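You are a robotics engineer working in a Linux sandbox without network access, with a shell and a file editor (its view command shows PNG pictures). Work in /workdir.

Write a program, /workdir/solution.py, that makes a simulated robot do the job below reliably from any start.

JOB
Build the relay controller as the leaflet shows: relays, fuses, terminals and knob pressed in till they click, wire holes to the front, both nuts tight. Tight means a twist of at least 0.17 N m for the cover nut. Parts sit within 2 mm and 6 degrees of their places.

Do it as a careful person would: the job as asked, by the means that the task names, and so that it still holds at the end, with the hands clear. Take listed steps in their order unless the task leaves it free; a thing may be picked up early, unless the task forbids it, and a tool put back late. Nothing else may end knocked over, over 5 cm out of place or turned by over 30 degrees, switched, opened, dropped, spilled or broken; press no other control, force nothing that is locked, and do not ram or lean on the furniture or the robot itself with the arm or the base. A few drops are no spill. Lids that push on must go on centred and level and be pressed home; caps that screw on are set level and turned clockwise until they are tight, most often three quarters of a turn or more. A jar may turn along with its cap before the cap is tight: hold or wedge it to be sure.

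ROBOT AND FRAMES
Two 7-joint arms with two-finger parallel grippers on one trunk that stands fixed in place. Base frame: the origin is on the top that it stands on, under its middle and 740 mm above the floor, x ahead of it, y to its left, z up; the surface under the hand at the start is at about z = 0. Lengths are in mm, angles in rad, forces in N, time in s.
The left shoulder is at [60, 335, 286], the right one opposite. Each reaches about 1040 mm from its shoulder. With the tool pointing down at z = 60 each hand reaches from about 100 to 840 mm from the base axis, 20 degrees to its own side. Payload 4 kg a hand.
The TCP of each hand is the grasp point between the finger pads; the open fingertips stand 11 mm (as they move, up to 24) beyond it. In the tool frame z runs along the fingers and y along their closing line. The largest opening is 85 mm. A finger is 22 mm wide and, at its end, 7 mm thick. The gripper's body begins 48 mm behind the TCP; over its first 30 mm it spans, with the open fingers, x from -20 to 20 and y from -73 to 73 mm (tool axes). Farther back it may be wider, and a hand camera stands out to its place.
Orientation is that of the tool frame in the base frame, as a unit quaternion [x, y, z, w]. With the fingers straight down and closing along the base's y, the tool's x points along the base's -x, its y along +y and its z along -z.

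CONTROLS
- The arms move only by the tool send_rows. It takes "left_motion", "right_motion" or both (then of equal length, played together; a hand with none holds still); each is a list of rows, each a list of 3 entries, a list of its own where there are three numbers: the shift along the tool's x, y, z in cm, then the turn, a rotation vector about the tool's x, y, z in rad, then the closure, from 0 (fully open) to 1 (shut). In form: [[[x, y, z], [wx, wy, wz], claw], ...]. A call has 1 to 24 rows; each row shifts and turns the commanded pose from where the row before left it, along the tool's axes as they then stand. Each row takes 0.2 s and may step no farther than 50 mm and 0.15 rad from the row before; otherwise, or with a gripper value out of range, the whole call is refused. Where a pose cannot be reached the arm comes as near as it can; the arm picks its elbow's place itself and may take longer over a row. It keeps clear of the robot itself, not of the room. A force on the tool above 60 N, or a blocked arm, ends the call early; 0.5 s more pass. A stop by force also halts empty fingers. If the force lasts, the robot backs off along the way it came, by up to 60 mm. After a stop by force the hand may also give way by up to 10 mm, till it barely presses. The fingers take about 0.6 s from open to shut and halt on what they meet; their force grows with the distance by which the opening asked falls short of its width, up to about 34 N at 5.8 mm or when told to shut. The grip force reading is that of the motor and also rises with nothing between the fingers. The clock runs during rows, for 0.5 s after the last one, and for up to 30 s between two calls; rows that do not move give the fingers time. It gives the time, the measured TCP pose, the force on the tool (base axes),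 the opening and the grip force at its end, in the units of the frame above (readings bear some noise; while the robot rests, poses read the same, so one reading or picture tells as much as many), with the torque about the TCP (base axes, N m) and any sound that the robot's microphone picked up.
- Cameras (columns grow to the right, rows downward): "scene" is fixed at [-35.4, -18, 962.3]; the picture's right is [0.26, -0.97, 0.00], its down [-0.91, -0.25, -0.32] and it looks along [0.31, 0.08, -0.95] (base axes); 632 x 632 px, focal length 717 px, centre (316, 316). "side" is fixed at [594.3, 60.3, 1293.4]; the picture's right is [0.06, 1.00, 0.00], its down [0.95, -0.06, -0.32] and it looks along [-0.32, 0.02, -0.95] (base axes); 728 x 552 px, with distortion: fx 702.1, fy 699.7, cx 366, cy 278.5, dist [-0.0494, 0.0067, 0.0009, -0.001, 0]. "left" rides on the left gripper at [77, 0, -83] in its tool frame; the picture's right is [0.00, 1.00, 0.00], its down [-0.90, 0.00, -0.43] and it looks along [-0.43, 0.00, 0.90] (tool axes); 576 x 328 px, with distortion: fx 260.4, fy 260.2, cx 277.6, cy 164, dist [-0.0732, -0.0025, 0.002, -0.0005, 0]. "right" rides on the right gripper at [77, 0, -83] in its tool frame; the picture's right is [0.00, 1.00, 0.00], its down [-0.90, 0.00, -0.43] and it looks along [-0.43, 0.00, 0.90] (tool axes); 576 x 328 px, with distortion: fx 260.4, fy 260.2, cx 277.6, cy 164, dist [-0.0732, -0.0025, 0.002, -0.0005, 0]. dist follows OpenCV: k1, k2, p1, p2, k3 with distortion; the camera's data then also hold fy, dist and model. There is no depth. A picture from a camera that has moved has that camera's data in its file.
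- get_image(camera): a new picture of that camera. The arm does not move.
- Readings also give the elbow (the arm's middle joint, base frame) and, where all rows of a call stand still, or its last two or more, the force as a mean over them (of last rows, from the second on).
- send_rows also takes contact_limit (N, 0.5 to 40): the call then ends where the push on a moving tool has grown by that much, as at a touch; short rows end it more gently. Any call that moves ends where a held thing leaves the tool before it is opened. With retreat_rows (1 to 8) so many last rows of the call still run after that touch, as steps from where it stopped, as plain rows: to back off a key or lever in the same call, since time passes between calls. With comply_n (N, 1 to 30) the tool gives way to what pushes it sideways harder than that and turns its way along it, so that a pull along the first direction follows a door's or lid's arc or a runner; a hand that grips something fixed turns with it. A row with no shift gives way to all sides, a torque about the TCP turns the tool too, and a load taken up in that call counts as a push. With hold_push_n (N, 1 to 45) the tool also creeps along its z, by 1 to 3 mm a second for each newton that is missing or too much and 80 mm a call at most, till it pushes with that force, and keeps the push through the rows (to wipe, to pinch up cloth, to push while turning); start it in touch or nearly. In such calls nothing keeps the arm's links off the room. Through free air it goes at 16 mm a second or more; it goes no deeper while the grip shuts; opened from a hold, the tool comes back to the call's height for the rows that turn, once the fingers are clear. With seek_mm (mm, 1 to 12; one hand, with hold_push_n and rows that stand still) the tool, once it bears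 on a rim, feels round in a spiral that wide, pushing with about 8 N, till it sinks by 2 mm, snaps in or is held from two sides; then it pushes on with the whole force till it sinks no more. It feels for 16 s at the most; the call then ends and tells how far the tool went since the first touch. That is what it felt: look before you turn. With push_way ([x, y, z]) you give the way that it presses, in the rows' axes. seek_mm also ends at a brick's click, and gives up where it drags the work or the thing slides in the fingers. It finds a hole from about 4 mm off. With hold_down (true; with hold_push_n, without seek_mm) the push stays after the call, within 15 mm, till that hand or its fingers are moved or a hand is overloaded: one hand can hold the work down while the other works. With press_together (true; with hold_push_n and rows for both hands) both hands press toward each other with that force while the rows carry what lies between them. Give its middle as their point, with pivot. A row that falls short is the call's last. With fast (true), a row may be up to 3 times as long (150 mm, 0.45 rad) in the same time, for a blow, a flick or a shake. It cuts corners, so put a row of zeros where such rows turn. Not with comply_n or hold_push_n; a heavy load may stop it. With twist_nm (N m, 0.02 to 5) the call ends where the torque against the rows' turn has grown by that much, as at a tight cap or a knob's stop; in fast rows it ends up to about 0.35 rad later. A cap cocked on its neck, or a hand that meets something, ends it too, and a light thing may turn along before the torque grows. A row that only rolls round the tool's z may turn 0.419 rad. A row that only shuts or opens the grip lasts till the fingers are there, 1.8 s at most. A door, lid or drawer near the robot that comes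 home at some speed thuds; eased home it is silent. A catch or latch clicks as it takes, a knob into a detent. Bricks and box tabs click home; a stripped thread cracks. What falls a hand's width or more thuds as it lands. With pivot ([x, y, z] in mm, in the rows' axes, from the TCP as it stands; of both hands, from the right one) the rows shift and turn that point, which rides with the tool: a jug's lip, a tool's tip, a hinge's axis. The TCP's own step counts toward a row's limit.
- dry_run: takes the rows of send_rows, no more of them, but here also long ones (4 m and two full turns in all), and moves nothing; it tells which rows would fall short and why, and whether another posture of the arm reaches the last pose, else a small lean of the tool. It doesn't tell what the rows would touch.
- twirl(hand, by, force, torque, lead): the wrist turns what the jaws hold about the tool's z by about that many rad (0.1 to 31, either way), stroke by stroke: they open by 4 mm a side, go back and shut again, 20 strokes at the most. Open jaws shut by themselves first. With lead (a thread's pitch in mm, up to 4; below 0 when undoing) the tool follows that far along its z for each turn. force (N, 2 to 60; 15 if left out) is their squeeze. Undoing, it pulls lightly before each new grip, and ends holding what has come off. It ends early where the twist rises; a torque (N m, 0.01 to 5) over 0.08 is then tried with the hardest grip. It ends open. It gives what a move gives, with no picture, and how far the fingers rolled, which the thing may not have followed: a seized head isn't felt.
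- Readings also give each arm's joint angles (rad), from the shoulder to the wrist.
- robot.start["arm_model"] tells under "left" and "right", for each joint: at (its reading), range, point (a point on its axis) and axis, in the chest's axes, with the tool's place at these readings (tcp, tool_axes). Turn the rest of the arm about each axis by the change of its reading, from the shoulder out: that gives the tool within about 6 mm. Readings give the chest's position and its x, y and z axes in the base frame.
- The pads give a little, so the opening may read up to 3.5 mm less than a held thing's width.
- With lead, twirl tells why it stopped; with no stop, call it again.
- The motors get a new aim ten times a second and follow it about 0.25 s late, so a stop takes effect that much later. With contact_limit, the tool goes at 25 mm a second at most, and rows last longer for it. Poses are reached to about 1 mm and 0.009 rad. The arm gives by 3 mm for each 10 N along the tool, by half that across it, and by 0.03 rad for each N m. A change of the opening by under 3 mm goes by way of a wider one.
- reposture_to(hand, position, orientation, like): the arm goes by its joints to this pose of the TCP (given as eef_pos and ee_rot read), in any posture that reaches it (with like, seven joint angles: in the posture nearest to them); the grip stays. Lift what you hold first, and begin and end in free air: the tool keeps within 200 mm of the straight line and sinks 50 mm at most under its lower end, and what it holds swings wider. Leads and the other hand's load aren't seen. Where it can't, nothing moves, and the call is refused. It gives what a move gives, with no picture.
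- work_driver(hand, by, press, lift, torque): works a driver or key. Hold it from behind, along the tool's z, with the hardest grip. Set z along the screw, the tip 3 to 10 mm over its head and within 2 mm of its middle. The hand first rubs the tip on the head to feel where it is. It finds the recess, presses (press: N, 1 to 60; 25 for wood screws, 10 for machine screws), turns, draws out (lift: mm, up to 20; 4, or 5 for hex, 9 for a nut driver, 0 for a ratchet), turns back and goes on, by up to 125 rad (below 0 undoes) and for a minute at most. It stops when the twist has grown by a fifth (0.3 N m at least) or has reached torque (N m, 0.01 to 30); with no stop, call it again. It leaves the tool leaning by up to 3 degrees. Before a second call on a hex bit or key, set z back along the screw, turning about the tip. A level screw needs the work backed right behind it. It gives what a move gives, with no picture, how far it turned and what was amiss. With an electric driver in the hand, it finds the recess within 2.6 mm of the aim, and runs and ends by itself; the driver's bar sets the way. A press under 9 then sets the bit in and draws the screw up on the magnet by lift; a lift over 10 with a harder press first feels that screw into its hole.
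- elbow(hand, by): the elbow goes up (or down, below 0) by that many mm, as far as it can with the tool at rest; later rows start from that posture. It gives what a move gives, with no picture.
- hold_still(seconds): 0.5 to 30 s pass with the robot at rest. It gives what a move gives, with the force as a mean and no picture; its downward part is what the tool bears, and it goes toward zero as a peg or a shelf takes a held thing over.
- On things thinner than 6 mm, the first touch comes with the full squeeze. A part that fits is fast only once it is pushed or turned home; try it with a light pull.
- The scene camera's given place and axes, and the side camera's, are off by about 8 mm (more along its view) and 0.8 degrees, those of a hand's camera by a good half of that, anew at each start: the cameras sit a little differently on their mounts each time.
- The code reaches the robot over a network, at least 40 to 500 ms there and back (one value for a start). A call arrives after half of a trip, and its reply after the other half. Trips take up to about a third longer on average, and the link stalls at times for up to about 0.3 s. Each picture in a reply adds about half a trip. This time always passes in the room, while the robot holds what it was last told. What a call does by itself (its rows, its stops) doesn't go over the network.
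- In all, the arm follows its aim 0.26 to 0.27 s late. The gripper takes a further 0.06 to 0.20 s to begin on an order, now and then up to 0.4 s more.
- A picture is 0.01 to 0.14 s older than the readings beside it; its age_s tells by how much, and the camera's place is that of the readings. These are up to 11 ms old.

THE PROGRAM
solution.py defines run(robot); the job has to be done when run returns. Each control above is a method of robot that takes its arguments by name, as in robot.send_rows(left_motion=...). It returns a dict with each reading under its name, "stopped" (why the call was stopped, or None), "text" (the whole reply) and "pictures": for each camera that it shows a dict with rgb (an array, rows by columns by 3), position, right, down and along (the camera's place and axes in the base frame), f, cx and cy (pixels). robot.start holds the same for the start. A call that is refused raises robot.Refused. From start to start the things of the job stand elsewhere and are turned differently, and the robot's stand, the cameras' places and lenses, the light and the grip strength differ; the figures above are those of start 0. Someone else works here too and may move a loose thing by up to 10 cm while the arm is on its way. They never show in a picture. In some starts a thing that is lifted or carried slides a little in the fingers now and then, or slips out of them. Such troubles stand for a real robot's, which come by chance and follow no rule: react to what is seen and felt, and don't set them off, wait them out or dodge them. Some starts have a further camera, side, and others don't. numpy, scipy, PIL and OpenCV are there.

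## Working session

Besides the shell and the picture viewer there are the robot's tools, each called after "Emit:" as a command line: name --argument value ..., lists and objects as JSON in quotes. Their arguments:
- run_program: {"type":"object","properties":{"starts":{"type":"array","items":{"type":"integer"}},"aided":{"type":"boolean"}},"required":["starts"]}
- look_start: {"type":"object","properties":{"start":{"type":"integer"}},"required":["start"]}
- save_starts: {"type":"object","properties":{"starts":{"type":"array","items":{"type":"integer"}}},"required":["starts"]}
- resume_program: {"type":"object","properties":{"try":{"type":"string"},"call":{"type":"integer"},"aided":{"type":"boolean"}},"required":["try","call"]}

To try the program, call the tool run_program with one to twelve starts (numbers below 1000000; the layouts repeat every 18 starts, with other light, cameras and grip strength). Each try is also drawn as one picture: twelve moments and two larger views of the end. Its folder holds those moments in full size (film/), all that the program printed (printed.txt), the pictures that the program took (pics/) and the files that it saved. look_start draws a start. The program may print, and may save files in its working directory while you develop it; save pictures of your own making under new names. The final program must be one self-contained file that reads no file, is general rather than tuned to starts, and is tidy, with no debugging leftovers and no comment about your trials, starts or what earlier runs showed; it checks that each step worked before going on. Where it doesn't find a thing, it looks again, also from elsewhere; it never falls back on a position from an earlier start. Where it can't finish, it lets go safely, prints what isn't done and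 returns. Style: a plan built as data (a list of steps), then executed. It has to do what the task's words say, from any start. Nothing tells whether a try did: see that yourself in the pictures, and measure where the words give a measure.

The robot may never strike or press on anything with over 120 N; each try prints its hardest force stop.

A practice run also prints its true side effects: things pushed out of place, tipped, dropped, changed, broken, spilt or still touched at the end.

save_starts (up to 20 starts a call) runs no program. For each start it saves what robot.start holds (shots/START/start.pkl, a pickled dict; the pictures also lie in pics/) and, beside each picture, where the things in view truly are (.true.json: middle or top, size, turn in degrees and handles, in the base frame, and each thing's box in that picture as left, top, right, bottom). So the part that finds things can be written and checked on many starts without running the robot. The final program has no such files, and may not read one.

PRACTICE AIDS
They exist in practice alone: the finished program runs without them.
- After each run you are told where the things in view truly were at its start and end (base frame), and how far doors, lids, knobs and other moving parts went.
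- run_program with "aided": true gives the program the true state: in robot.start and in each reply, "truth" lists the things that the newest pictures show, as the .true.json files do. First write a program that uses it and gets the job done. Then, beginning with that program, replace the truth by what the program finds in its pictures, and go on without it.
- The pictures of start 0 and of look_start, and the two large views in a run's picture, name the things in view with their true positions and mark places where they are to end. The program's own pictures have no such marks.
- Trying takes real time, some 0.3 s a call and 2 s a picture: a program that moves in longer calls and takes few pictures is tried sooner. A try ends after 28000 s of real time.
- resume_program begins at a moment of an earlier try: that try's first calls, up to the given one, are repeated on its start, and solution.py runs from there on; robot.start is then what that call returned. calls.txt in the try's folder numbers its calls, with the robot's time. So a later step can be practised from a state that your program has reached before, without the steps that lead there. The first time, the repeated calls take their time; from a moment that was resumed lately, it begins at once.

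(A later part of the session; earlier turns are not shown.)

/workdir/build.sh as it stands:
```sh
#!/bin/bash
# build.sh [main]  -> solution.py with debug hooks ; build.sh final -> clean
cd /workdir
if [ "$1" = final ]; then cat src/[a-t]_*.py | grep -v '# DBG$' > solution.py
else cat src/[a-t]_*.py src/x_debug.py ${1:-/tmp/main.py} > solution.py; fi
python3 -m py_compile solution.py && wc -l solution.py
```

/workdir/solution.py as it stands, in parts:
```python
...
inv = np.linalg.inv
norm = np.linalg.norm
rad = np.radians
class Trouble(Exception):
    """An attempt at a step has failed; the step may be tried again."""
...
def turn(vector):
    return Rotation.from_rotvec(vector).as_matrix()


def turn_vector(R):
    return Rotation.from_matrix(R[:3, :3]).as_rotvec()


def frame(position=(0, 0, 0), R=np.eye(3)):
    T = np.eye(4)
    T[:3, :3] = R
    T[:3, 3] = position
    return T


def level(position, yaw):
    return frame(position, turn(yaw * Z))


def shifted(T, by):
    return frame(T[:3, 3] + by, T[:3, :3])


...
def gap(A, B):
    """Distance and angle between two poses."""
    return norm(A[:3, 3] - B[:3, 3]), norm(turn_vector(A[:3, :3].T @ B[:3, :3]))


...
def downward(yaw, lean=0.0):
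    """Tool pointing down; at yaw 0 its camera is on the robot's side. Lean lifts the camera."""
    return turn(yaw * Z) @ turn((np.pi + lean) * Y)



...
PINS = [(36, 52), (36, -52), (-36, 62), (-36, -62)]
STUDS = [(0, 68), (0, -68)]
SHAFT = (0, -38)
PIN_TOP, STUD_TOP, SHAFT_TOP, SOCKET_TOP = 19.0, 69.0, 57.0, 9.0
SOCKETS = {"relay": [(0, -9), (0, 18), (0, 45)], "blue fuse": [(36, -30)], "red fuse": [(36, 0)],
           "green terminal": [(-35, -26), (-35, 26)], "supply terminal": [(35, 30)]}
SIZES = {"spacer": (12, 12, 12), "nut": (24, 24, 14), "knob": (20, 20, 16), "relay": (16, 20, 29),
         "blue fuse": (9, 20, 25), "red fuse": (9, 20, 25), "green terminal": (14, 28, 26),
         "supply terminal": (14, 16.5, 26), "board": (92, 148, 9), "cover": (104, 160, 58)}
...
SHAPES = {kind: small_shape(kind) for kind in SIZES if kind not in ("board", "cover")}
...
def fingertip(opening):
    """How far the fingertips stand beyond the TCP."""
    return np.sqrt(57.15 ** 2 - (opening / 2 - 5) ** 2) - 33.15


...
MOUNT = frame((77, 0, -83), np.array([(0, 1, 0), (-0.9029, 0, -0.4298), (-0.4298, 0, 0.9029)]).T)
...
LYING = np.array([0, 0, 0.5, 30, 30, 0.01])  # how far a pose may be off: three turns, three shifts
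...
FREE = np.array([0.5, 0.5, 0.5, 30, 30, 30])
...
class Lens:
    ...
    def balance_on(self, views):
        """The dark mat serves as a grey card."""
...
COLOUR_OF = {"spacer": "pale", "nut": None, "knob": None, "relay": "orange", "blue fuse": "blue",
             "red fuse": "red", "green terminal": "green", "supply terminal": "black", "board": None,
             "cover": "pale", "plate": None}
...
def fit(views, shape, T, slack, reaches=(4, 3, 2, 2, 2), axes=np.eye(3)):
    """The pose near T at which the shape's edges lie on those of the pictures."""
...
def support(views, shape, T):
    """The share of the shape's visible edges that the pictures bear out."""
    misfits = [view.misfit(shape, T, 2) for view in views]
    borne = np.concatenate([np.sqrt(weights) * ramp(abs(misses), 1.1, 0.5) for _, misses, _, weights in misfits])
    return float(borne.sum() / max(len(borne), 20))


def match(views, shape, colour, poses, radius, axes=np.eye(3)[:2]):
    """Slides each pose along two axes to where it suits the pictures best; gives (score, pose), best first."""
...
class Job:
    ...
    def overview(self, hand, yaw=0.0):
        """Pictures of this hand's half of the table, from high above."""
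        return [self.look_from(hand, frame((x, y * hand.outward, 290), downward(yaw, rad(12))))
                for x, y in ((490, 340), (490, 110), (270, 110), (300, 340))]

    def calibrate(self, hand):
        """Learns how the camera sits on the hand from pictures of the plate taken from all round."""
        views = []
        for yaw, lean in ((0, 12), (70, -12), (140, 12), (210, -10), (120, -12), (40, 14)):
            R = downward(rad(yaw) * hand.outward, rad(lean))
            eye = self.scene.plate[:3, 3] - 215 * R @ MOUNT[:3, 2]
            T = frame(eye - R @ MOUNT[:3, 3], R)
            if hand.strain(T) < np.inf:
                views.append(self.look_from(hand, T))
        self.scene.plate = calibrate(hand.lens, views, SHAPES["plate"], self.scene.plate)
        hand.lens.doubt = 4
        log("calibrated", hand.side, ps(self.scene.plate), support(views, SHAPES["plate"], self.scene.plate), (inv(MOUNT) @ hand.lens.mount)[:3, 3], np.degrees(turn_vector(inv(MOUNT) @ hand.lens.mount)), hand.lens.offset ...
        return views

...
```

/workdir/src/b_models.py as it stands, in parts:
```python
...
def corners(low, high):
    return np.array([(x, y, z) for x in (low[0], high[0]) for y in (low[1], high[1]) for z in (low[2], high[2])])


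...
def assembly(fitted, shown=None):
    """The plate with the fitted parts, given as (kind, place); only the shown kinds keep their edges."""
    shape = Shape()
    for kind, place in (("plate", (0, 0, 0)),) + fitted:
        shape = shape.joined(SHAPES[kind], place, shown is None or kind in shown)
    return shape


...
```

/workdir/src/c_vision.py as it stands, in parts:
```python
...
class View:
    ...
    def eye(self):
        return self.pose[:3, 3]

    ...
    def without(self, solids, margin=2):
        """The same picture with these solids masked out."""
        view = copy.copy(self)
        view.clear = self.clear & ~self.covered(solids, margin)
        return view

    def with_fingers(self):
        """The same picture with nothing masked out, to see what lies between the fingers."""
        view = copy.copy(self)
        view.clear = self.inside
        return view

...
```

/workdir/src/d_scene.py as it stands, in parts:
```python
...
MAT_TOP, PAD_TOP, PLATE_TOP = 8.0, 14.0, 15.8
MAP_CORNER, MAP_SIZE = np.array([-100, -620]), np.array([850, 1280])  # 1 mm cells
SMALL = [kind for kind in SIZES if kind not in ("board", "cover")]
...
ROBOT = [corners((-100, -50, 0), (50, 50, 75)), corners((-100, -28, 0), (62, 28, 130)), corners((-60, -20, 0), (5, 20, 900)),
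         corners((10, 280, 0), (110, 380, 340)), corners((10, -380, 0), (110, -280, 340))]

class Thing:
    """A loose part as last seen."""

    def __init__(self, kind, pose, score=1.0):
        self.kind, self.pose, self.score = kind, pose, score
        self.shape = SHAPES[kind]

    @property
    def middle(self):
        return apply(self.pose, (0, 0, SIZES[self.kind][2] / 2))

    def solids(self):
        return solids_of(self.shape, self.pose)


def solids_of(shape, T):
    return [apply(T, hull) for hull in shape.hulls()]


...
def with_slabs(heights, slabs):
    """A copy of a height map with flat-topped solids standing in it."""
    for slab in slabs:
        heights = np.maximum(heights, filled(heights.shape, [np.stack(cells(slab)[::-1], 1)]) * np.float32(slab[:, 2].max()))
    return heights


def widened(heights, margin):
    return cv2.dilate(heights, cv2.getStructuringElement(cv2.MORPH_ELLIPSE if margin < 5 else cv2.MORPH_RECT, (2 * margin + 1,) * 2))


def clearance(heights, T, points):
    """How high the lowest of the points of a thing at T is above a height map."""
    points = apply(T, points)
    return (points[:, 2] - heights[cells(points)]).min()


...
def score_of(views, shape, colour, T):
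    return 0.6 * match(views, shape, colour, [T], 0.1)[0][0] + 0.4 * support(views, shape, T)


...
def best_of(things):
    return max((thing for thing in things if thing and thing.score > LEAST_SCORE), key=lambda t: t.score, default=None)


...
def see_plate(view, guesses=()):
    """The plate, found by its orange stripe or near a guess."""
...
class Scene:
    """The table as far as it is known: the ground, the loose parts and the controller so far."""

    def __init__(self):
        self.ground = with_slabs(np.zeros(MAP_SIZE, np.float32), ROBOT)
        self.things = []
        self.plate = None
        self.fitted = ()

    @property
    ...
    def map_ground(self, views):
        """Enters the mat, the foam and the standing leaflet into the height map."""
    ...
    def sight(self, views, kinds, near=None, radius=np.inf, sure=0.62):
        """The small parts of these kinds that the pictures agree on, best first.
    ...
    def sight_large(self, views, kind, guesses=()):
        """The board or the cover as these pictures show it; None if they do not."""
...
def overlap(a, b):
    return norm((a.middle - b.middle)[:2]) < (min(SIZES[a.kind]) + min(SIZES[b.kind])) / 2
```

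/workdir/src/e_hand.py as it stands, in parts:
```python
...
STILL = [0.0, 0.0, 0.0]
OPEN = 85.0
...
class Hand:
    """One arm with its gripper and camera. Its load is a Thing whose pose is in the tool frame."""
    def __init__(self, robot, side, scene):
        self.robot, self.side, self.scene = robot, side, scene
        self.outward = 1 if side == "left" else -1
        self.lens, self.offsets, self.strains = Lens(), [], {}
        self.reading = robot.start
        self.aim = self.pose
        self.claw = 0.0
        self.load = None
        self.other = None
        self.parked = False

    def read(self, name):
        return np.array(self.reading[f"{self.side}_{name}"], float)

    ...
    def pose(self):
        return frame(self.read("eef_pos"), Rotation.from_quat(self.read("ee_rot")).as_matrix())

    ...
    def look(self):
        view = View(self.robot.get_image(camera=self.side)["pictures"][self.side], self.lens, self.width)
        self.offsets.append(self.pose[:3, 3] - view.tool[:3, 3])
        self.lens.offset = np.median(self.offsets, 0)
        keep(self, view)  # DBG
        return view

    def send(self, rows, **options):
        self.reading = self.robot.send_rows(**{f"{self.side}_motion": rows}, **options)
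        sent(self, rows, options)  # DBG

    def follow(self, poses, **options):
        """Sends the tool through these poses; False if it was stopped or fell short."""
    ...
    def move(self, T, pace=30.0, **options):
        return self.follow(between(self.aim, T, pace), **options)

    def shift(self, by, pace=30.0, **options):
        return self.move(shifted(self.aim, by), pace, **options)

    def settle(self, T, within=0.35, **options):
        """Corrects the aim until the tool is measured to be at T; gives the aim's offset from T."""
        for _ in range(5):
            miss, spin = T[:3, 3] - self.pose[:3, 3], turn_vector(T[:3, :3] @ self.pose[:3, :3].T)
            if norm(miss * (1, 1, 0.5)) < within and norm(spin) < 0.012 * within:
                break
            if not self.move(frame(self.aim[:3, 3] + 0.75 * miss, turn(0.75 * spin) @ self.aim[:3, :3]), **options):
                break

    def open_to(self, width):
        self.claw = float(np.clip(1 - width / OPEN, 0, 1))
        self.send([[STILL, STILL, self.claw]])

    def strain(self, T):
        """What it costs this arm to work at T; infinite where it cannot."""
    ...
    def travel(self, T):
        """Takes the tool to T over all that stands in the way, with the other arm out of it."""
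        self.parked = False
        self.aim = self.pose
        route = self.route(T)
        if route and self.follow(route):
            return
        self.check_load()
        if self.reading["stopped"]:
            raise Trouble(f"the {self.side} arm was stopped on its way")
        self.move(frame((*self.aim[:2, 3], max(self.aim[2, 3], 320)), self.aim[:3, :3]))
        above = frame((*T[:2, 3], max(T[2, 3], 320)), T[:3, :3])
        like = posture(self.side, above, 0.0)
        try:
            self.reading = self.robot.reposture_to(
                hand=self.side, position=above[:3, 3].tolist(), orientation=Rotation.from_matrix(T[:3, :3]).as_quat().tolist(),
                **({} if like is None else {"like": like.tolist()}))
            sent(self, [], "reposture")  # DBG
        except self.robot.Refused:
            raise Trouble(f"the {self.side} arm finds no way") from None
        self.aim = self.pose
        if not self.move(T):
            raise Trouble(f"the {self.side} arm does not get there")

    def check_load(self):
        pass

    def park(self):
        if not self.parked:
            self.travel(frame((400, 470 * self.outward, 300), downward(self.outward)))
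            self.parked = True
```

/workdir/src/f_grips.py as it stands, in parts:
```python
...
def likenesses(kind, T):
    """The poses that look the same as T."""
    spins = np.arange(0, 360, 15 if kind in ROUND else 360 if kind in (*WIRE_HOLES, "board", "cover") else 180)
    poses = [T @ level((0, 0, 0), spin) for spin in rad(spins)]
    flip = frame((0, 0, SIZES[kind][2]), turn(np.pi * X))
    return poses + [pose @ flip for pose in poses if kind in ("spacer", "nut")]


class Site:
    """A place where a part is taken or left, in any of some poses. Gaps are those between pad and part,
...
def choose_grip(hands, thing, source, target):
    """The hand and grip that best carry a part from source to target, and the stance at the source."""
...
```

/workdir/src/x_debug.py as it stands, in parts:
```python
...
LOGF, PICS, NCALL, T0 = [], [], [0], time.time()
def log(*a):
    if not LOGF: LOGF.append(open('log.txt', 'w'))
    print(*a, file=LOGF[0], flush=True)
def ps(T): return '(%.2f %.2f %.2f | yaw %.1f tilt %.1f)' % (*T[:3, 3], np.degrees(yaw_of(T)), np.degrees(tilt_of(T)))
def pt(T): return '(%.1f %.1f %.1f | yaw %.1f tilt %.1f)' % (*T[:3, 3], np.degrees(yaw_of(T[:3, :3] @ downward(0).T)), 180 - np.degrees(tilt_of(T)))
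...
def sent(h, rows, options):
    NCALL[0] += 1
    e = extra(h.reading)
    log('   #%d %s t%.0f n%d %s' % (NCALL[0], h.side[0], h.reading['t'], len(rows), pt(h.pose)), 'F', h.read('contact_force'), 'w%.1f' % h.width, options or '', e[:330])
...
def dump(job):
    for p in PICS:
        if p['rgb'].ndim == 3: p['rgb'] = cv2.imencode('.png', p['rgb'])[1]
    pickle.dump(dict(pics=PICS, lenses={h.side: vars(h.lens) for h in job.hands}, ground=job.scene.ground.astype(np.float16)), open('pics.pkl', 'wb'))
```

```bash
cd /workdir && python3 - <<'EOF'
p='src/e_hand.py';s=open(p).read()
s=s.replace('''    def check_load(self):
        pass
''','''    def check_load(self):
        """Notices when the load has left the fingers."""
        if self.load and self.width < self.held_width - 3:
            kind, self.load = self.load.kind, None
            raise Trouble(f"the {kind} has slipped out of the fingers")

    def push(self, force, rows=5, **options):
        """Presses straight down with a force."""
        way = (-Z @ self.aim[:3, :3]).tolist()
        self.send([[STILL, STILL, self.claw]] * rows, hold_push_n=force, push_way=way, **options)
        self.aim = self.pose
''')
s=s.replace("        self.load = None\n        self.other","        self.load, self.held_width = None, 0.0\n        self.other")
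s=s.replace('''        if route and self.follow(route):
            return
        self.check_load()
''','''        arrived = route and self.follow(route)
        self.check_load()
        if arrived:
            return
''')
s=s.replace('''        if self.reading["stopped"]:
            raise Trouble(f"the {self.side} arm was''','''        if route and self.reading["stopped"]:
            raise Trouble(f"the {self.side} arm was''')
s=s.replace('"""Corrects the aim until the tool is measured to be at T; gives the aim\'s offset from T."""','"""Corrects the aim until the tool is measured to be at T."""')
open(p,'w').write(s)
EOF
cat > src/g_plan.py <<'EOF'


# ---------------------------------------------------------------- the plan

# place: where the part's origin ends in the plate's frame; entry: the height at which it first meets its guide.
Step = namedtuple("Step", "action kind place entry")

BOARD_TOP = 13.6
PLUGGED = BOARD_TOP + 2.0

PLAN = [
    *(Step("slip on", "spacer", (x, y, 0.0), PIN_TOP) for x, y in PINS),
    Step("lower over studs", "board", (0, 0, BOARD_TOP), STUD_TOP + 1.6),
    *(Step("click in", kind, (x, y, PLUGGED), BOARD_TOP + SOCKET_TOP + 4) for kind, places in SOCKETS.items() for x, y in places),
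    Step("lower over studs", "cover", (0, 0, 0.0), STUD_TOP - 10),
    *(Step("screw on", "nut", (x, y, 58.0), STUD_TOP) for x, y in STUDS),
    Step("click in", "knob", (*SHAFT, 60.0), BOARD_TOP + SHAFT_TOP),
]
EOF
cat > src/h_job.py <<'EOF'


# ---------------------------------------------------------------- the job

IN_HAND = np.array([0.01, 0.2, 0.01, 5, 0.1, 5])


class Job:
    def __init__(self, robot):
        self.robot = robot
        self.scene = Scene()
        self.hands = left, right = [Hand(robot, side, self.scene) for side in ("left", "right")]
        left.other, right.other = right, left

    # Looking

    def go(self, hand, T):
        hand.other.park()
        hand.travel(T)

    def look_from(self, hand, T):
        self.go(hand, T)
        return hand.look()

    def overview(self, hand):
        """Pictures of this hand's half of the table, from high above."""
        R = downward(np.pi / 2 * hand.outward, rad(12))
        return [self.look_from(hand, frame((x, y * hand.outward, 290), R)) for x, y in ((470, 320), (470, 90), (300, 10), (390, 200))]

    def calibrate(self, hand):
        """Learns how the camera sits on the hand from pictures of the plate taken from all round."""
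        sightings = []
        for yaw, lean in ((40, 14), (120, -12), (210, -10), (150, 12), (70, -12), (0, 12)):
            T = aimed_at(self.scene.plate[:3, 3], downward(rad(yaw) * hand.outward, rad(lean)), 215)
            if hand.strain(T) < np.inf:
                view = self.look_from(hand, T)
                plate = see_plate(view, [self.scene.plate])
                sightings += [(view, plate.pose)] if plate and plate.score > 0.55 else []
        views, poses = zip(*sightings)
        self.scene.plate = calibrate(hand.lens, views, SHAPES["plate"], poses, PLATE_TOP)
        hand.lens.doubt = 4
        log("calibrated", hand.side, len(views), ps(self.scene.plate), support(views, SHAPES["plate"], self.scene.plate), (inv(MOUNT) @ hand.lens.mount)[:3, 3], np.degrees(turn_vector(inv(MOUNT) @ hand.lens.mount)), hand.lens.offset)  # DBG

    def survey(self):
        views = []
        for hand in self.hands:
            seen = self.overview(hand)
            hand.lens.balance_on(seen)
            views += seen
        self.scene.plate = best_of(map(see_plate, views)).pose
        self.scene.map_ground(views)
        for hand in self.hands[::-1]:
            self.calibrate(hand)
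        self.scene.things = list(filter(None, (self.scene.sight_large(views, kind) for kind in ("board", "cover"))))
        self.scene.clear_ground()
        self.scene.map_ground(views)
        self.scene.things += self.scene.sight(views, SMALL)
        for thing in self.scene.things: log("seen", thing.kind, "%.2f" % thing.score, thing.middle, ps(thing.pose))  # DBG

    def side_view(self, hand, thing, R):
        """A picture of a thing from beside the pose in which it will be taken."""
        distance = 175 if thing.kind in SMALL else 250
        options = [aimed_at(thing.middle, turn(rad(yaw) * Z) @ turn(rad(roll) * R[:, 0]) @ R, distance)
                   for yaw, roll in ((60, 0), (-60, 0), (0, 22), (0, -22), (110, 0), (-110, 0))]
        heights, body = widened(self.scene.heights(), 8), hand.body()
        options = [shifted(T, max(0, 15 - clearance(heights, T, body)) * Z) for T in options]
        return self.look_from(hand, min(options, key=lambda T: hand.strain(T) + T[2, 3] / 100))

    def find_again(self, thing, views):
        """Brings a thing, and the small parts near it, up to date with new pictures."""
        scene = self.scene
        scene.things.remove(thing)
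        if thing.kind in SMALL:
            seen = scene.sight(views, [thing.kind], thing.middle, 130, 0.75)
            others = [other for other in scene.things if other.kind == thing.kind]
            seen = [new for new in seen if not any(overlap(new, other) for other in others)]
            new = min(seen, key=lambda new: norm(new.middle - thing.middle), default=None)
        else:
            new = scene.sight_large(views, thing.kind, [thing.pose])
        if not new:
            raise Trouble(f"the {thing.kind} is no longer where it was")
        log("found", new.kind, "%.2f" % new.score, ps(new.pose), "moved", new.middle - thing.middle)  # DBG
        scene.things.append(new)
        return new

    def measure_controller(self, views, shown=None):
        """Updates the plate's pose; gives that of the frame in which the shown parts fit best."""
        scene = self.scene
        guesses = [scene.plate @ level((0, 0, 0), yaw) for yaw in (-0.03, 0, 0.03)]
        T = fit(views, scene.build, match(views, scene.build, None, guesses, 7)[0][1], LYING)
        log("controller", ps(T), "%.2f" % support(views, scene.build, T))  # DBG
        if support(views, scene.build, T) < 0.3:
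            raise Trouble("the controller is not where it was")
        scene.plate = T
        return fit(views, assembly(scene.fitted, shown), T, LYING, (2, 2, 2))

    def measure_load(self, hand, view):
        """Updates how the load sits in the fingers."""
        load, tool = hand.load, shifted(view.tool, hand.lens.offset)
        views = [view.with_fingers() if load.kind in SMALL else view]
        expected = tool @ load.pose
        pivot = tool @ frame((0, 0, fingertip(hand.width) - 5))
        guesses = [pivot @ frame(R=turn(rad(pitch) * Y)) @ inv(pivot) @ expected for pitch in (0, -5, 5, -10, 10, -18, 18)]
        slack = IN_HAND if load.kind in SMALL else FREE
        colour = COLOUR_OF[load.kind]
        poses = [expected] + [T for _, T in match(views, load.shape, colour, guesses, 6, tool[:3, [0, 2]].T)[:3]]
        poses = [fit(views, load.shape, T, slack, (3, 3, 2, 2), tool[:3, :3]) for T in poses]
        scores = [score_of(views, load.shape, colour, T) for T in poses]
        best = int(np.argmax(scores + 0.04 * (np.arange(4) == 0)))
        seen = inv(tool) @ poses[best]
        log("load", np.array(scores), "shift", (seen - load.pose)[:3, 3], "turn", np.degrees(turn_vector(seen @ inv(load.pose))))  # DBG
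        distance, angle = gap(seen, load.pose)
        if scores[best] > 0.4 and (load.kind not in SMALL or distance > 1.2 or angle > rad(4)):
            load.pose = seen

    # Taking a part

    def target_site(self, step):
        poses = likenesses(step.kind, self.scene.plate @ frame(step.place))
        return Site(self.scene, step.kind, poses, (3, 2), leeway=9.5 * (step.kind == "spacer"))

    def fetch(self, step):
        """Picks up a part for this step; gives the hand that holds it."""
        scene = self.scene
        thing = max((thing for thing in scene.things if thing.kind == step.kind), key=lambda thing: thing.score + thing.pose[2, 2])
        hands, views, target = self.hands, [], self.target_site(step)
        for _ in range(4):
            choice = choose_grip(hands, thing, Site(scene, thing.kind, [thing.pose], (5, 3), thing), target)
            if not choice:
                raise Trouble(f"no grip on the {thing.kind} is free")
            hand, grip, stance = choice
            T = thing.pose @ grip.pose
            log("grip", hand.side, pt(grip.pose), "w", grip.width, "cost %.2f %.2f" % (grip.cost, stance.cost), "at", pt(T))  # DBG
            hover = shifted(T, (max(solid[:, 2].max() for solid in thing.solids()) + 50 - T[2, 3]) * Z)
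            if views and norm((hover - hand.pose)[:3, 3]) < 15 and gap(hover, hand.pose)[1] < 0.6:
                self.take(hand, thing, grip, stance)
                return hand
            hand.claw = 0.0
            if not views:
                if step.kind not in SMALL:
                    leaving = target.stance(hand, grip, thing.pose)
                    self.early_views = [self.look_from(hand, aimed_at(scene.plate[:3, 3] + 25 * Z, (leaving.pose @ grip.pose)[:3, :3], 200))]
                views = [self.side_view(hand, thing, T[:3, :3])]
            views = views[-1:] + [self.look_from(hand, hover)]
            thing, hands = self.find_again(thing, views), [hand]
        raise Trouble(f"the {step.kind} does not stay put")

    def take(self, hand, thing, grip, stance):
        T = thing.pose @ grip.pose
        above = min(14.0, SIZES[thing.kind][2]) + 4
        hand.claw = 1 - stance.opening / OPEN
        hand.aim = hand.pose
        hand.move(frame((*T[:2, 3], hand.aim[2, 3]), T[:3, :3]))
        hand.move(shifted(T, above * Z), 12, contact_limit=8)
        hand.settle(shifted(T, above * Z), 0.7)
        if not hand.shift((T[2, 3] - hand.pose[2, 3]) * Z, 5, contact_limit=6):
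            hand.shift(35 * Z)
            raise Trouble(f"the fingers met something beside the {thing.kind}")
        hand.settle(T, 0.5)
        hand.open_to(0)
        if abs(hand.width - grip.width) > 2.5:
            hand.open_to(stance.opening)
            hand.shift(35 * Z)
            raise Trouble(f"the fingers missed the {thing.kind}")
        planned = inv(grip.pose)
        hand.load = Thing(thing.kind, shifted(planned, (inv(hand.pose) @ thing.pose - planned)[:3, 3] * (1, 0, 1)))
        hand.held_width = hand.width
        self.scene.things.remove(thing)
        hand.shift(25 * Z, 8)
        hand.check_load()

    # Fitting it

    def approach(self, hand, step):
        """Brings the load to just above its guide, guided by a picture of both; gives the tool's final pose."""
        scene, load = self.scene, hand.load
        stance = self.target_site(step).stance(hand, Grip(inv(load.pose), hand.held_width, 0), hand.pose @ load.pose)
        if not stance:
            raise Trouble(f"the {step.kind} cannot be fitted the way it is held")
        goal = inv(scene.plate) @ stance.pose
        rise = step.entry - step.place[2]
        view = self.look_from(hand, shifted(scene.plate @ goal @ inv(load.pose), (rise + 22) * Z))
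        self.measure_load(hand, view)
        views = [view.without(solids_of(load.shape, shifted(view.tool, hand.lens.offset) @ load.pose), 3)]
        if step.kind not in SMALL:
            views += self.early_views
        base = self.measure_controller(views, ("board",) if step.action == "click in" else ("plate",))
        log("base", ps(base))  # DBG
        T = base @ goal @ inv(load.pose)
        hand.move(shifted(T, (rise + 22) * Z))
        hand.move(shifted(T, (rise + 3) * Z), 10)
        hand.settle(shifted(T, (rise + 3) * Z))
        return T, stance

    def short_of(self, hand, T):
        miss = hand.pose[:3, 3] - T[:3, 3]
        log("  short of the seat by", miss, "turned", np.degrees(turn_vector(hand.pose @ inv(T))))  # DBG
        return miss[2]

    def let_go(self, hand, stance):
        hand.aim = hand.pose
        hand.load = None
        hand.open_to(stance.opening)
        hand.shift(45 * Z, 12)

    def slip_on(self, hand, step):
        T, stance = self.approach(hand, step)
        for _ in range(2):
            hand.shift((T[2, 3] + stance.lift + 0.5 - hand.pose[2, 3]) * Z, 4, contact_limit=4)
            if self.short_of(hand, T) < max(stance.lift + 2, 12):
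                return self.let_go(hand, stance)
            hand.push(8, seek_mm=4)
        raise Trouble("the spacer does not find its pin")

    def lower_over_studs(self, hand, step):
        T, stance = self.approach(hand, step)
        for _ in range(4):
            hand.shift((T[2, 3] - 2 - hand.pose[2, 3]) * Z, 4, contact_limit=5)
            if self.short_of(hand, T) < 1.5:
                return self.let_go(hand, stance)
            hand.push(9, seek_mm=3)
        raise Trouble(f"the {step.kind} does not go down")

    def click_in(self, hand, step):
        T, stance = self.approach(hand, step)
        hand.shift((T[2, 3] - 3 - hand.pose[2, 3]) * Z, 3, contact_limit=4)
        if self.short_of(hand, T) > 5.5:
            hand.push(10, seek_mm=3)
            self.short_of(hand, T)
        for force in (10, 18, 28):
            hand.push(force, 8)
            self.short_of(hand, T)
        self.let_go(hand, stance)

    def screw_on(self, hand, step):
        T, stance = self.approach(hand, step)
        hand.shift((T[2, 3] - 3 - hand.pose[2, 3]) * Z, 3, contact_limit=3)
        self.short_of(hand, T)
        for _ in range(4):
            hand.reading = self.robot.twirl(hand=hand.side, by=20, force=20, torque=0.25, lead=1.5)
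            sent(hand, [], "twirl")  # DBG
            self.short_of(hand, T)
            log(hand.read("moment"))  # DBG
            if "twist" in hand.reading["text"]:
                break
        self.let_go(hand, stance)

    def carry_out(self, step):
        hand = self.fetch(step)
        getattr(self, step.action.replace(" ", "_"))(hand, step)
        self.scene.fitted += ((step.kind, step.place),)
        hand.look()


def aimed_at(point, R, distance):
    """The tool pose with this orientation whose camera has the point in its middle, so far away."""
    return frame(point - R @ (distance * MOUNT[:3, 2] + MOUNT[:3, 3]), R)
EOF
python3 - <<'EOF'
p='/workdir/src/d_scene.py';s=open(p).read()
s=s.replace('''        self.ground = with_slabs(np.zeros(MAP_SIZE, np.float32), ROBOT)
        self.things = []''','''        self.clear_ground()
        self.things = []''')
s=s.replace('''    @property
    def build(self):''','''    def clear_ground(self):
        self.ground = with_slabs(np.zeros(MAP_SIZE, np.float32), ROBOT)

    @property
    def build(self):''')
open(p,'w').write(s)
EOF
cat >> src/x_debug.py <<'EOF'
import zlib, base64, traceback
def save_state(job, i):
    S = job.scene
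    d = dict(i=i, ground=S.ground.astype(np.float16), things=[(t.kind, t.pose, t.score) for t in S.things], plate=S.plate, fitted=S.fitted,
             hands=[dict(lens=vars(h.lens), offsets=h.offsets, claw=h.claw, parked=h.parked, aim=h.aim) for h in job.hands])
    open('state_%02d.b64' % i, 'wb').write(base64.b64encode(zlib.compress(pickle.dumps(d))))
    log('STATE', i, 'call', NCALL[0], 'real %.0f' % (time.time() - T0))
def load_state(job, text):
    d = pickle.loads(zlib.decompress(base64.b64decode(text))); S = job.scene
    S.ground, S.things, S.plate = d['ground'].astype(np.float32), [Thing(*t) for t in d['things']], d['plate']
    S.fitted = tuple((s.kind, s.place) for s in PLAN[:d['i']])
    for h, e in zip(job.hands, d['hands']):
        vars(h.lens).update(e.pop('lens')); vars(h).update(e)
    return d['i']
EOF
cat > /tmp/main.py <<'EOF'

STATE = None
STOP = 99

def run(robot):
    job = Job(robot)
    try:
        first = 0
        if STATE: first = load_state(job, STATE)
        else: job.survey()
        for i, step in list(enumerate(PLAN))[first:STOP]:
            save_state(job, i); log('=====', i, step)
            job.carry_out(step)
        for h in job.hands: h.park()
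    except Exception:
        log(traceback.format_exc())
    dump(job)
EOF
cat > res.sh <<'EOF'
#!/bin/bash
# res.sh RUN STEP [STOP]  -> builds a resuming solution.py, prints the call number
cd /workdir; d=$(ls -d runs/$1* | head -1)
python3 - <<PY
s=open('/tmp/main.py').read().replace('STATE = None','STATE = %r'%open('$d/state_%02d.b64'%$2).read()).replace('STOP = 99','STOP = ${3:-99}')
open('/tmp/main_r.py','w').write(s)
PY
./build.sh /tmp/main_r.py; grep "^STATE $2 " $d/log.txt
EOF
chmod +x res.sh; ./build.sh
```

```text
1510 solution.py
```

Emit:
run_program --starts '[37]'

```text
start 37: the program ran to its end; ended at 300 s after 166 calls; force stops 0; side effects: none; picture: runs/013_start37/film.png
truly, at the start (base frame, mm): spacer middle [171.0, -41.0, 6.0], turned 8.0 degrees; spacer middle [447.0, -241.0, 14.0], turned -7.0 degrees; spacer middle [454.0, -128.0, 14.0], turned -17.0 degrees; spacer middle [174.0, 156.0, 6.0], turned 103.0 degrees; controller board middle [221.0, 287.0, 43.0], turned 96.0 degrees; controller cover middle [407.0, 317.0, 37.0], turned -92.0 degrees; plug-in relay middle [410.0, -85.0, 26.0], turned -90.0 degrees; plug-in relay middle [410.0, -145.0, 26.0], turned -90.0 degrees; plug-in relay middle [410.0, -205.0, 26.0], turned -90.0 degrees; green terminal middle [290.0, -85.0, 25.0], turned -90.0 degrees; green terminal middle [290.0, -145.0, 25.0], turned -90.0 degrees; supply terminal middle [290.0, -205.0, 25.0], turned -90.0 degrees; red fuse middle [350.0, -85.0, 24.0], turned -90.0 degrees; blue fuse middle [350.0, -145.0, 24.0], turned -90.0 degrees; cover nut middle [240.0, 104.0, 15.0], turned -90.0 degrees; cover nut middle [240.0, 36.0, 15.0], turned -90.0 degrees
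truly, at the end (base frame, mm): spacer middle [294.0, 132.0, 22.0], turned 9.0 degrees; spacer middle [366.0, 18.0, 22.0], turned 12.0 degrees; spacer middle [366.0, 122.0, 22.0], turned -17.0 degrees; spacer middle [294.0, 8.0, 22.0], turned 104.0 degrees; controller board middle [221.0, 287.0, 43.0], turned 96.0 degrees; controller cover middle [407.0, 317.0, 37.0], turned -92.0 degrees; plug-in relay middle [410.0, -85.0, 26.0], turned -90.0 degrees; plug-in relay middle [410.0, -145.0, 26.0], turned -90.0 degrees; plug-in relay middle [410.0, -205.0, 26.0], turned -90.0 degrees; green terminal middle [290.0, -85.0, 25.0], turned -90.0 degrees; green terminal middle [290.0, -145.0, 25.0], turned -90.0 degrees; supply terminal middle [290.0, -205.0, 25.0], turned -90.0 degrees; red fuse middle [350.0, -85.0, 24.0], turned -90.0 degrees; blue fuse middle [350.0, -145.0, 24.0], turned -90.0 degrees; cover nut middle [240.0, 104.0, 15.0], turned -90.0 degrees; cover nut middle [240.0, 36.0, 15.0], turned -90.0 degrees
```

```bash
cd /workdir && grep -vE "^   #" runs/013_start37/log.txt | cut -c1-170 | tail -n +3; grep -E "^   #" runs/013_start37/log.txt | tail -22 | cut -c1-220; grep -cE "repost" runs/013_start37/log.txt
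```

```text
seen board 0.57 [227.98 287.26  21.29] (229.22 287.28 16.97 | yaw -174.1 tilt 16.0)
seen cover 0.77 [407.35 317.09  36.7 ] (407.35 317.09 7.70 | yaw -1.7 tilt 0.0)
seen relay 0.87 [ 410.2  -205.29   28.5 ] (410.20 -205.29 14.00 | yaw -0.3 tilt 0.0)
seen relay 0.79 [409.72 -85.    28.5 ] (409.72 -85.00 14.00 | yaw 0.2 tilt 0.0)
seen relay 0.77 [ 410.  -145.2   28.5] (410.00 -145.20 14.00 | yaw 0.7 tilt 0.0)
seen spacer 0.76 [ 453.57 -128.     14.  ] (453.57 -128.00 8.00 | yaw 0.0 tilt 0.0)
seen nut 0.76 [239.96  36.24  15.  ] (239.96 36.24 8.00 | yaw -0.0 tilt 0.0)
seen spacer 0.75 [ 446.64 -241.02   14.  ] (446.64 -241.02 8.00 | yaw -0.0 tilt 0.0)
seen red fuse 0.74 [349.99 -85.17  26.5 ] (349.99 -85.17 14.00 | yaw 175.0 tilt 0.0)
seen nut 0.73 [239.97 104.05  15.  ] (239.97 104.05 8.00 | yaw -0.0 tilt 0.0)
seen spacer 0.71 [171.09 -40.9    6.  ] (171.09 -40.90 -0.00 | yaw -0.0 tilt 0.0)
seen green terminal 0.70 [ 290.05 -144.88   27.  ] (290.05 -144.88 14.00 | yaw 0.3 tilt 0.0)
seen green terminal 0.68 [290.19 -85.08  27.  ] (290.19 -85.08 14.00 | yaw -0.1 tilt 0.0)
seen blue fuse 0.65 [ 349.72 -145.35   26.5 ] (349.72 -145.35 14.00 | yaw 0.2 tilt 0.0)
seen supply terminal 0.65 [ 290.27 -204.95   27.  ] (290.27 -204.95 14.00 | yaw -0.5 tilt 0.0)
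seen knob 0.62 [ 370.35 -221.04   22.15] (370.35 -221.04 14.00 | yaw -0.0 tilt 0.0)
seen spacer 0.62 [173.41 156.49   6.  ] (173.41 156.49 -0.00 | yaw -0.0 tilt 0.0)
STATE 0 call 43 real 136
===== 0 Step(action='slip on', kind='spacer', place=(36, 52, 0.0), entry=19.0)
grip right (-0.0 0.0 27.0 | yaw 0.0 tilt 0.0) w 12 cost 1.06 1.29 at (453.6 -128.0 35.0 | yaw 0.0 tilt 0.0)
found spacer 0.76 (453.75 -127.92 8.00 | yaw 0.0 tilt 0.0) moved [ 0.18  0.07 -0.  ]
grip right (-0.0 0.0 27.0 | yaw 0.0 tilt 0.0) w 12 cost 1.06 1.29 at (453.8 -127.9 35.0 | yaw 0.0 tilt 0.0)
load [0.32 0.28 0.26 0.32] shift [ 2.68  0.   -2.69] turn [-0.06  3.64  0.01]
controller (330.33 70.05 15.80 | yaw 0.0 tilt 0.0) 0.90
base (330.33 70.05 15.79 | yaw 0.0 tilt 0.0)
  short of the seat by [-0.66 -0.46 -0.19] turned [-0.11 -0.   -0.03]
STATE 1 call 72 real 197
===== 1 Step(action='slip on', kind='spacer', place=(36, -52, 0.0), entry=19.0)
grip right (0.0 -0.0 27.0 | yaw 150.0 tilt 0.0) w 12 cost 1.06 1.55 at (446.6 -241.0 35.0 | yaw 150.0 tilt 0.0)
found spacer 0.72 (446.65 -241.10 8.00 | yaw -0.0 tilt 0.0) moved [ 0.   -0.09 -0.  ]
grip right (0.0 -0.0 27.0 | yaw 150.0 tilt 0.0) w 12 cost 1.06 1.55 at (446.6 -241.1 35.0 | yaw 150.0 tilt 0.0)
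load [0.43 0.41 0.39 0.38] shift [ 0.34  0.   -0.36] turn [ 0.    0.85 -0.  ]
controller (330.37 69.84 15.79 | yaw 0.2 tilt 0.0) 0.82
base (330.36 69.89 15.79 | yaw 0.2 tilt 0.0)
  short of the seat by [-0.49  0.22  1.21] turned [ 0.33 -0.16  0.46]
STATE 2 call 102 real 245
===== 2 Step(action='slip on', kind='spacer', place=(-36, 62, 0.0), entry=19.0)
grip left (-2.0 -3.5 28.6 | yaw 60.0 tilt 10.0) w 12 cost 1.78 0.31 at (169.1 -44.4 28.6 | yaw 60.0 tilt 10.0)
found spacer 0.66 (170.79 -41.13 -0.00 | yaw 0.0 tilt 0.0) moved [-0.3  -0.23 -0.  ]
grip left (-2.0 -3.5 28.6 | yaw 60.0 tilt 10.0) w 12 cost 1.78 0.31 at (168.8 -44.6 28.6 | yaw 60.0 tilt 10.0)
load [0.4 0.4 0.4 0.4] shift [-0.72  0.06  0.53] turn [ 0.26  1.49 -0.06]
controller (329.67 70.03 15.79 | yaw -0.3 tilt 0.0) 0.79
base (329.69 70.01 15.79 | yaw -0.2 tilt 0.0)
  short of the seat by [-0.1   1.42 18.6 ] turned [-0.03  0.18  0.14]
  short of the seat by [-0.5  -0.48  0.5 ] turned [-0.05 -0.21 -0.15]
STATE 3 call 130 real 312
===== 3 Step(action='slip on', kind='spacer', place=(-36, -62, 0.0), entry=19.0)
grip right (-0.0 0.0 27.0 | yaw 0.0 tilt 0.0) w 12 cost 1.06 0.68 at (173.4 156.5 27.0 | yaw -0.0 tilt 0.0)
found spacer 0.68 (174.18 155.51 -0.00 | yaw 0.0 tilt 0.0) moved [ 0.77 -0.98 -0.  ]
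grip right (-0.0 0.0 27.0 | yaw 0.0 tilt 0.0) w 12 cost 1.06 0.68 at (174.2 155.5 27.0 | yaw 0.0 tilt 0.0)
load [0.37 0.36 0.32 0.37] shift [0.22 0.03 0.56] turn [ 0.09  1.15 -0.  ]
controller (329.94 69.98 15.79 | yaw -0.0 tilt 0.0) 0.71
base (329.93 69.96 15.80 | yaw -0.0 tilt 0.0)
  short of the seat by [0.47 0.13 0.6 ] turned [-0.46  0.46 -0.1 ]
STATE 4 call 159 real 365
===== 4 Step(action='lower over studs', kind='board', place=(0, 0, 13.6), entry=70.6)
grip right (-35.0 -26.0 25.4 | yaw 0.0 tilt 0.0) w 32.7 cost 1.60 1.43 at (253.1 316.6 50.3 | yaw -174.1 tilt 16.0)
Traceback (most recent call last):
  File "solution.py", line 1506, in run
    job.carry_out(step)
    ~~~~~~~~~~~~~^^^^^^
  File "solution.py", line 1444, in carry_out
    hand = self.fetch(step)
  File "solution.py", line 1339, in fetch
    views = views[-1:] + [self.look_from(hand, hover)]
                          ~~~~~~~~~~~~~~^^^^^^^^^^^^^
  File "solution.py", line 1217, in look_from
    self.go(hand, T)
    ~~~~~~~^^^^^^^^^
  File "solution.py", line 1214, in go
    hand.travel(T)
    ~~~~~~~~~~~^^^
  File "solution.py", line 1058, in travel
    raise Trouble(f"the {self.side} arm finds no way") from None
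<run_path>.Trouble: the right arm finds no way

   #144 r t264 n1 (173.8 155.4 27.3 | yaw -0.2 tilt 0.1) F [-0.1  0.9 -0.3] w22.4  
   #145 r t265 n1 (173.8 155.4 27.3 | yaw -0.1 tilt 0.1) F [-0.2  0.1  0.3] w12.3  
   #146 r t266 n4 (173.6 156.0 52.3 | yaw -0.2 tilt 0.1) F [ 0.2 -0.1  0.9] w12.3  
   #147 r t270 n11 (293.5 8.2 84.6 | yaw -0.1 tilt 0.3) F [-0.1  0.3  0.4] w12.3  
   #148 r PIC 34
   #149 r t271 n1 (294.4 8.3 84.2 | yaw -0.1 tilt 0.3) F [-0.9 -0.4 -0.3] w12.3  
   #150 r t272 n2 (294.6 8.3 65.1 | yaw -0.1 tilt 0.3) F [ 0.   0.3 -0.6] w12.3  
   #151 r t273 n1 (293.5 8.4 64.2 | yaw 0.5 tilt 0.3) F [-0.1  1.2  0.7] w12.3  
   #152 r t273 n1 (293.7 8.4 65.5 | yaw -0.1 tilt 0.5) F [1.2 0.1 1.4] w12.3  
   #153 r t274 n1 (293.2 6.8 65.2 | yaw -0.1 tilt 0.3) F [-0.9 -0.3 -0.3] w12.3  
   #154 r t275 n1 (293.6 8.1 64.2 | yaw -0.1 tilt 0.3) F [ 0.5 -0.4 -0.7] w12.3  
   #155 r t276 n1 (293.6 8.4 65.0 | yaw -0.2 tilt 0.4) F [-0.3 -0.3 -0.5] w12.3  
   #156 r t278 n6 (294.0 8.1 43.7 | yaw -0.1 tilt 0.6) F [ 0.2 -1.   0.2] w12.3 {'contact_limit': 4} 
   #157 r t279 n1 (294.1 8.1 43.7 | yaw -0.1 tilt 0.6) F [-0.2  0.2 -0.4] w18.3  
   #158 r t280 n4 (293.6 7.4 88.1 | yaw -0.0 tilt 0.3) F [0.2 0.  0.2] w18.3  
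   #159 r PIC 35
   #160 r t290 n7 (318.5 69.3 138.5 | yaw 0.1 tilt 0.3) F [ 1.  -0.8  0.5] w85.4  
   #161 r PIC 36
   #162 r t293 n12 (230.9 277.6 169.0 | yaw -64.2 tilt 16.0) F [-0.1  0.6 -0.3] w85.4  
   #163 r PIC 37
   #164 r t297 n17 (250.6 311.0 167.7 | yaw -156.3 tilt 16.0) F [-0.6  0.8  0.7] w85.4  right hand out of reach, approached as far as the arm can: row 14 (row 14: the arm would meet the other arm; short by 3.0 mm and 0.1
   #165 r t299 n6 (250.2 310.9 192.5 | yaw -156.3 tilt 16.1) F [-0.6 -0.1  0.6] w85.4  right hand out of reach, approached as far as the arm can: row 2 (row 2: the arm would meet the other arm; short by 26.0 mm and 0.0 r
0
```

```bash
cd /workdir && python3 - <<'EOF'
p='src/d_scene.py';s=open(p).read()
s=s.replace("corners((10, 280, 0), (110, 380, 340)), corners((10, -380, 0), (110, -280, 340))","corners((0, 275, 0), (120, 385, 700)), corners((0, -385, 0), (120, -275, 700))")
open(p,'w').write(s)
p='src/e_hand.py';s=open(p).read()
s=s.replace("frame((400, 470 * self.outward, 300), downward(self.outward))","frame((330, 600 * self.outward, 300), downward(np.pi / 2 * self.outward))")
open(p,'w').write(s)
EOF
cat > /tmp/main_s.py <<'EOF'


def run(robot):
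    job = Job(robot)
    try:
        job.survey(); save_state(job, 0)
        if abs(robot.start['left_eef_pos'][0] * 10) % 3 < 1 or True:
            h = job.hands[0]
            job.go(h, frame((300, 60, 130), downward(rad(90))))
            rng = np.random.default_rng(int(robot.start['left_eef_pos'][0] * 10))
            D = []
            ax = rng.integers(3)
            for s in [1] * 6 + [-1] * 12 + [1] * 6:
                h.shift(0.4 * s * np.eye(3)[ax]); D.append((ax, h.aim, h.pose, h.read('joint angles')))
            pickle.dump(D, open('steps.pkl', 'wb'))
    except Exception:
        log(traceback.format_exc())
    dump(job)
EOF
./build.sh /tmp/main_s.py
```

```text
1511 solution.py
```

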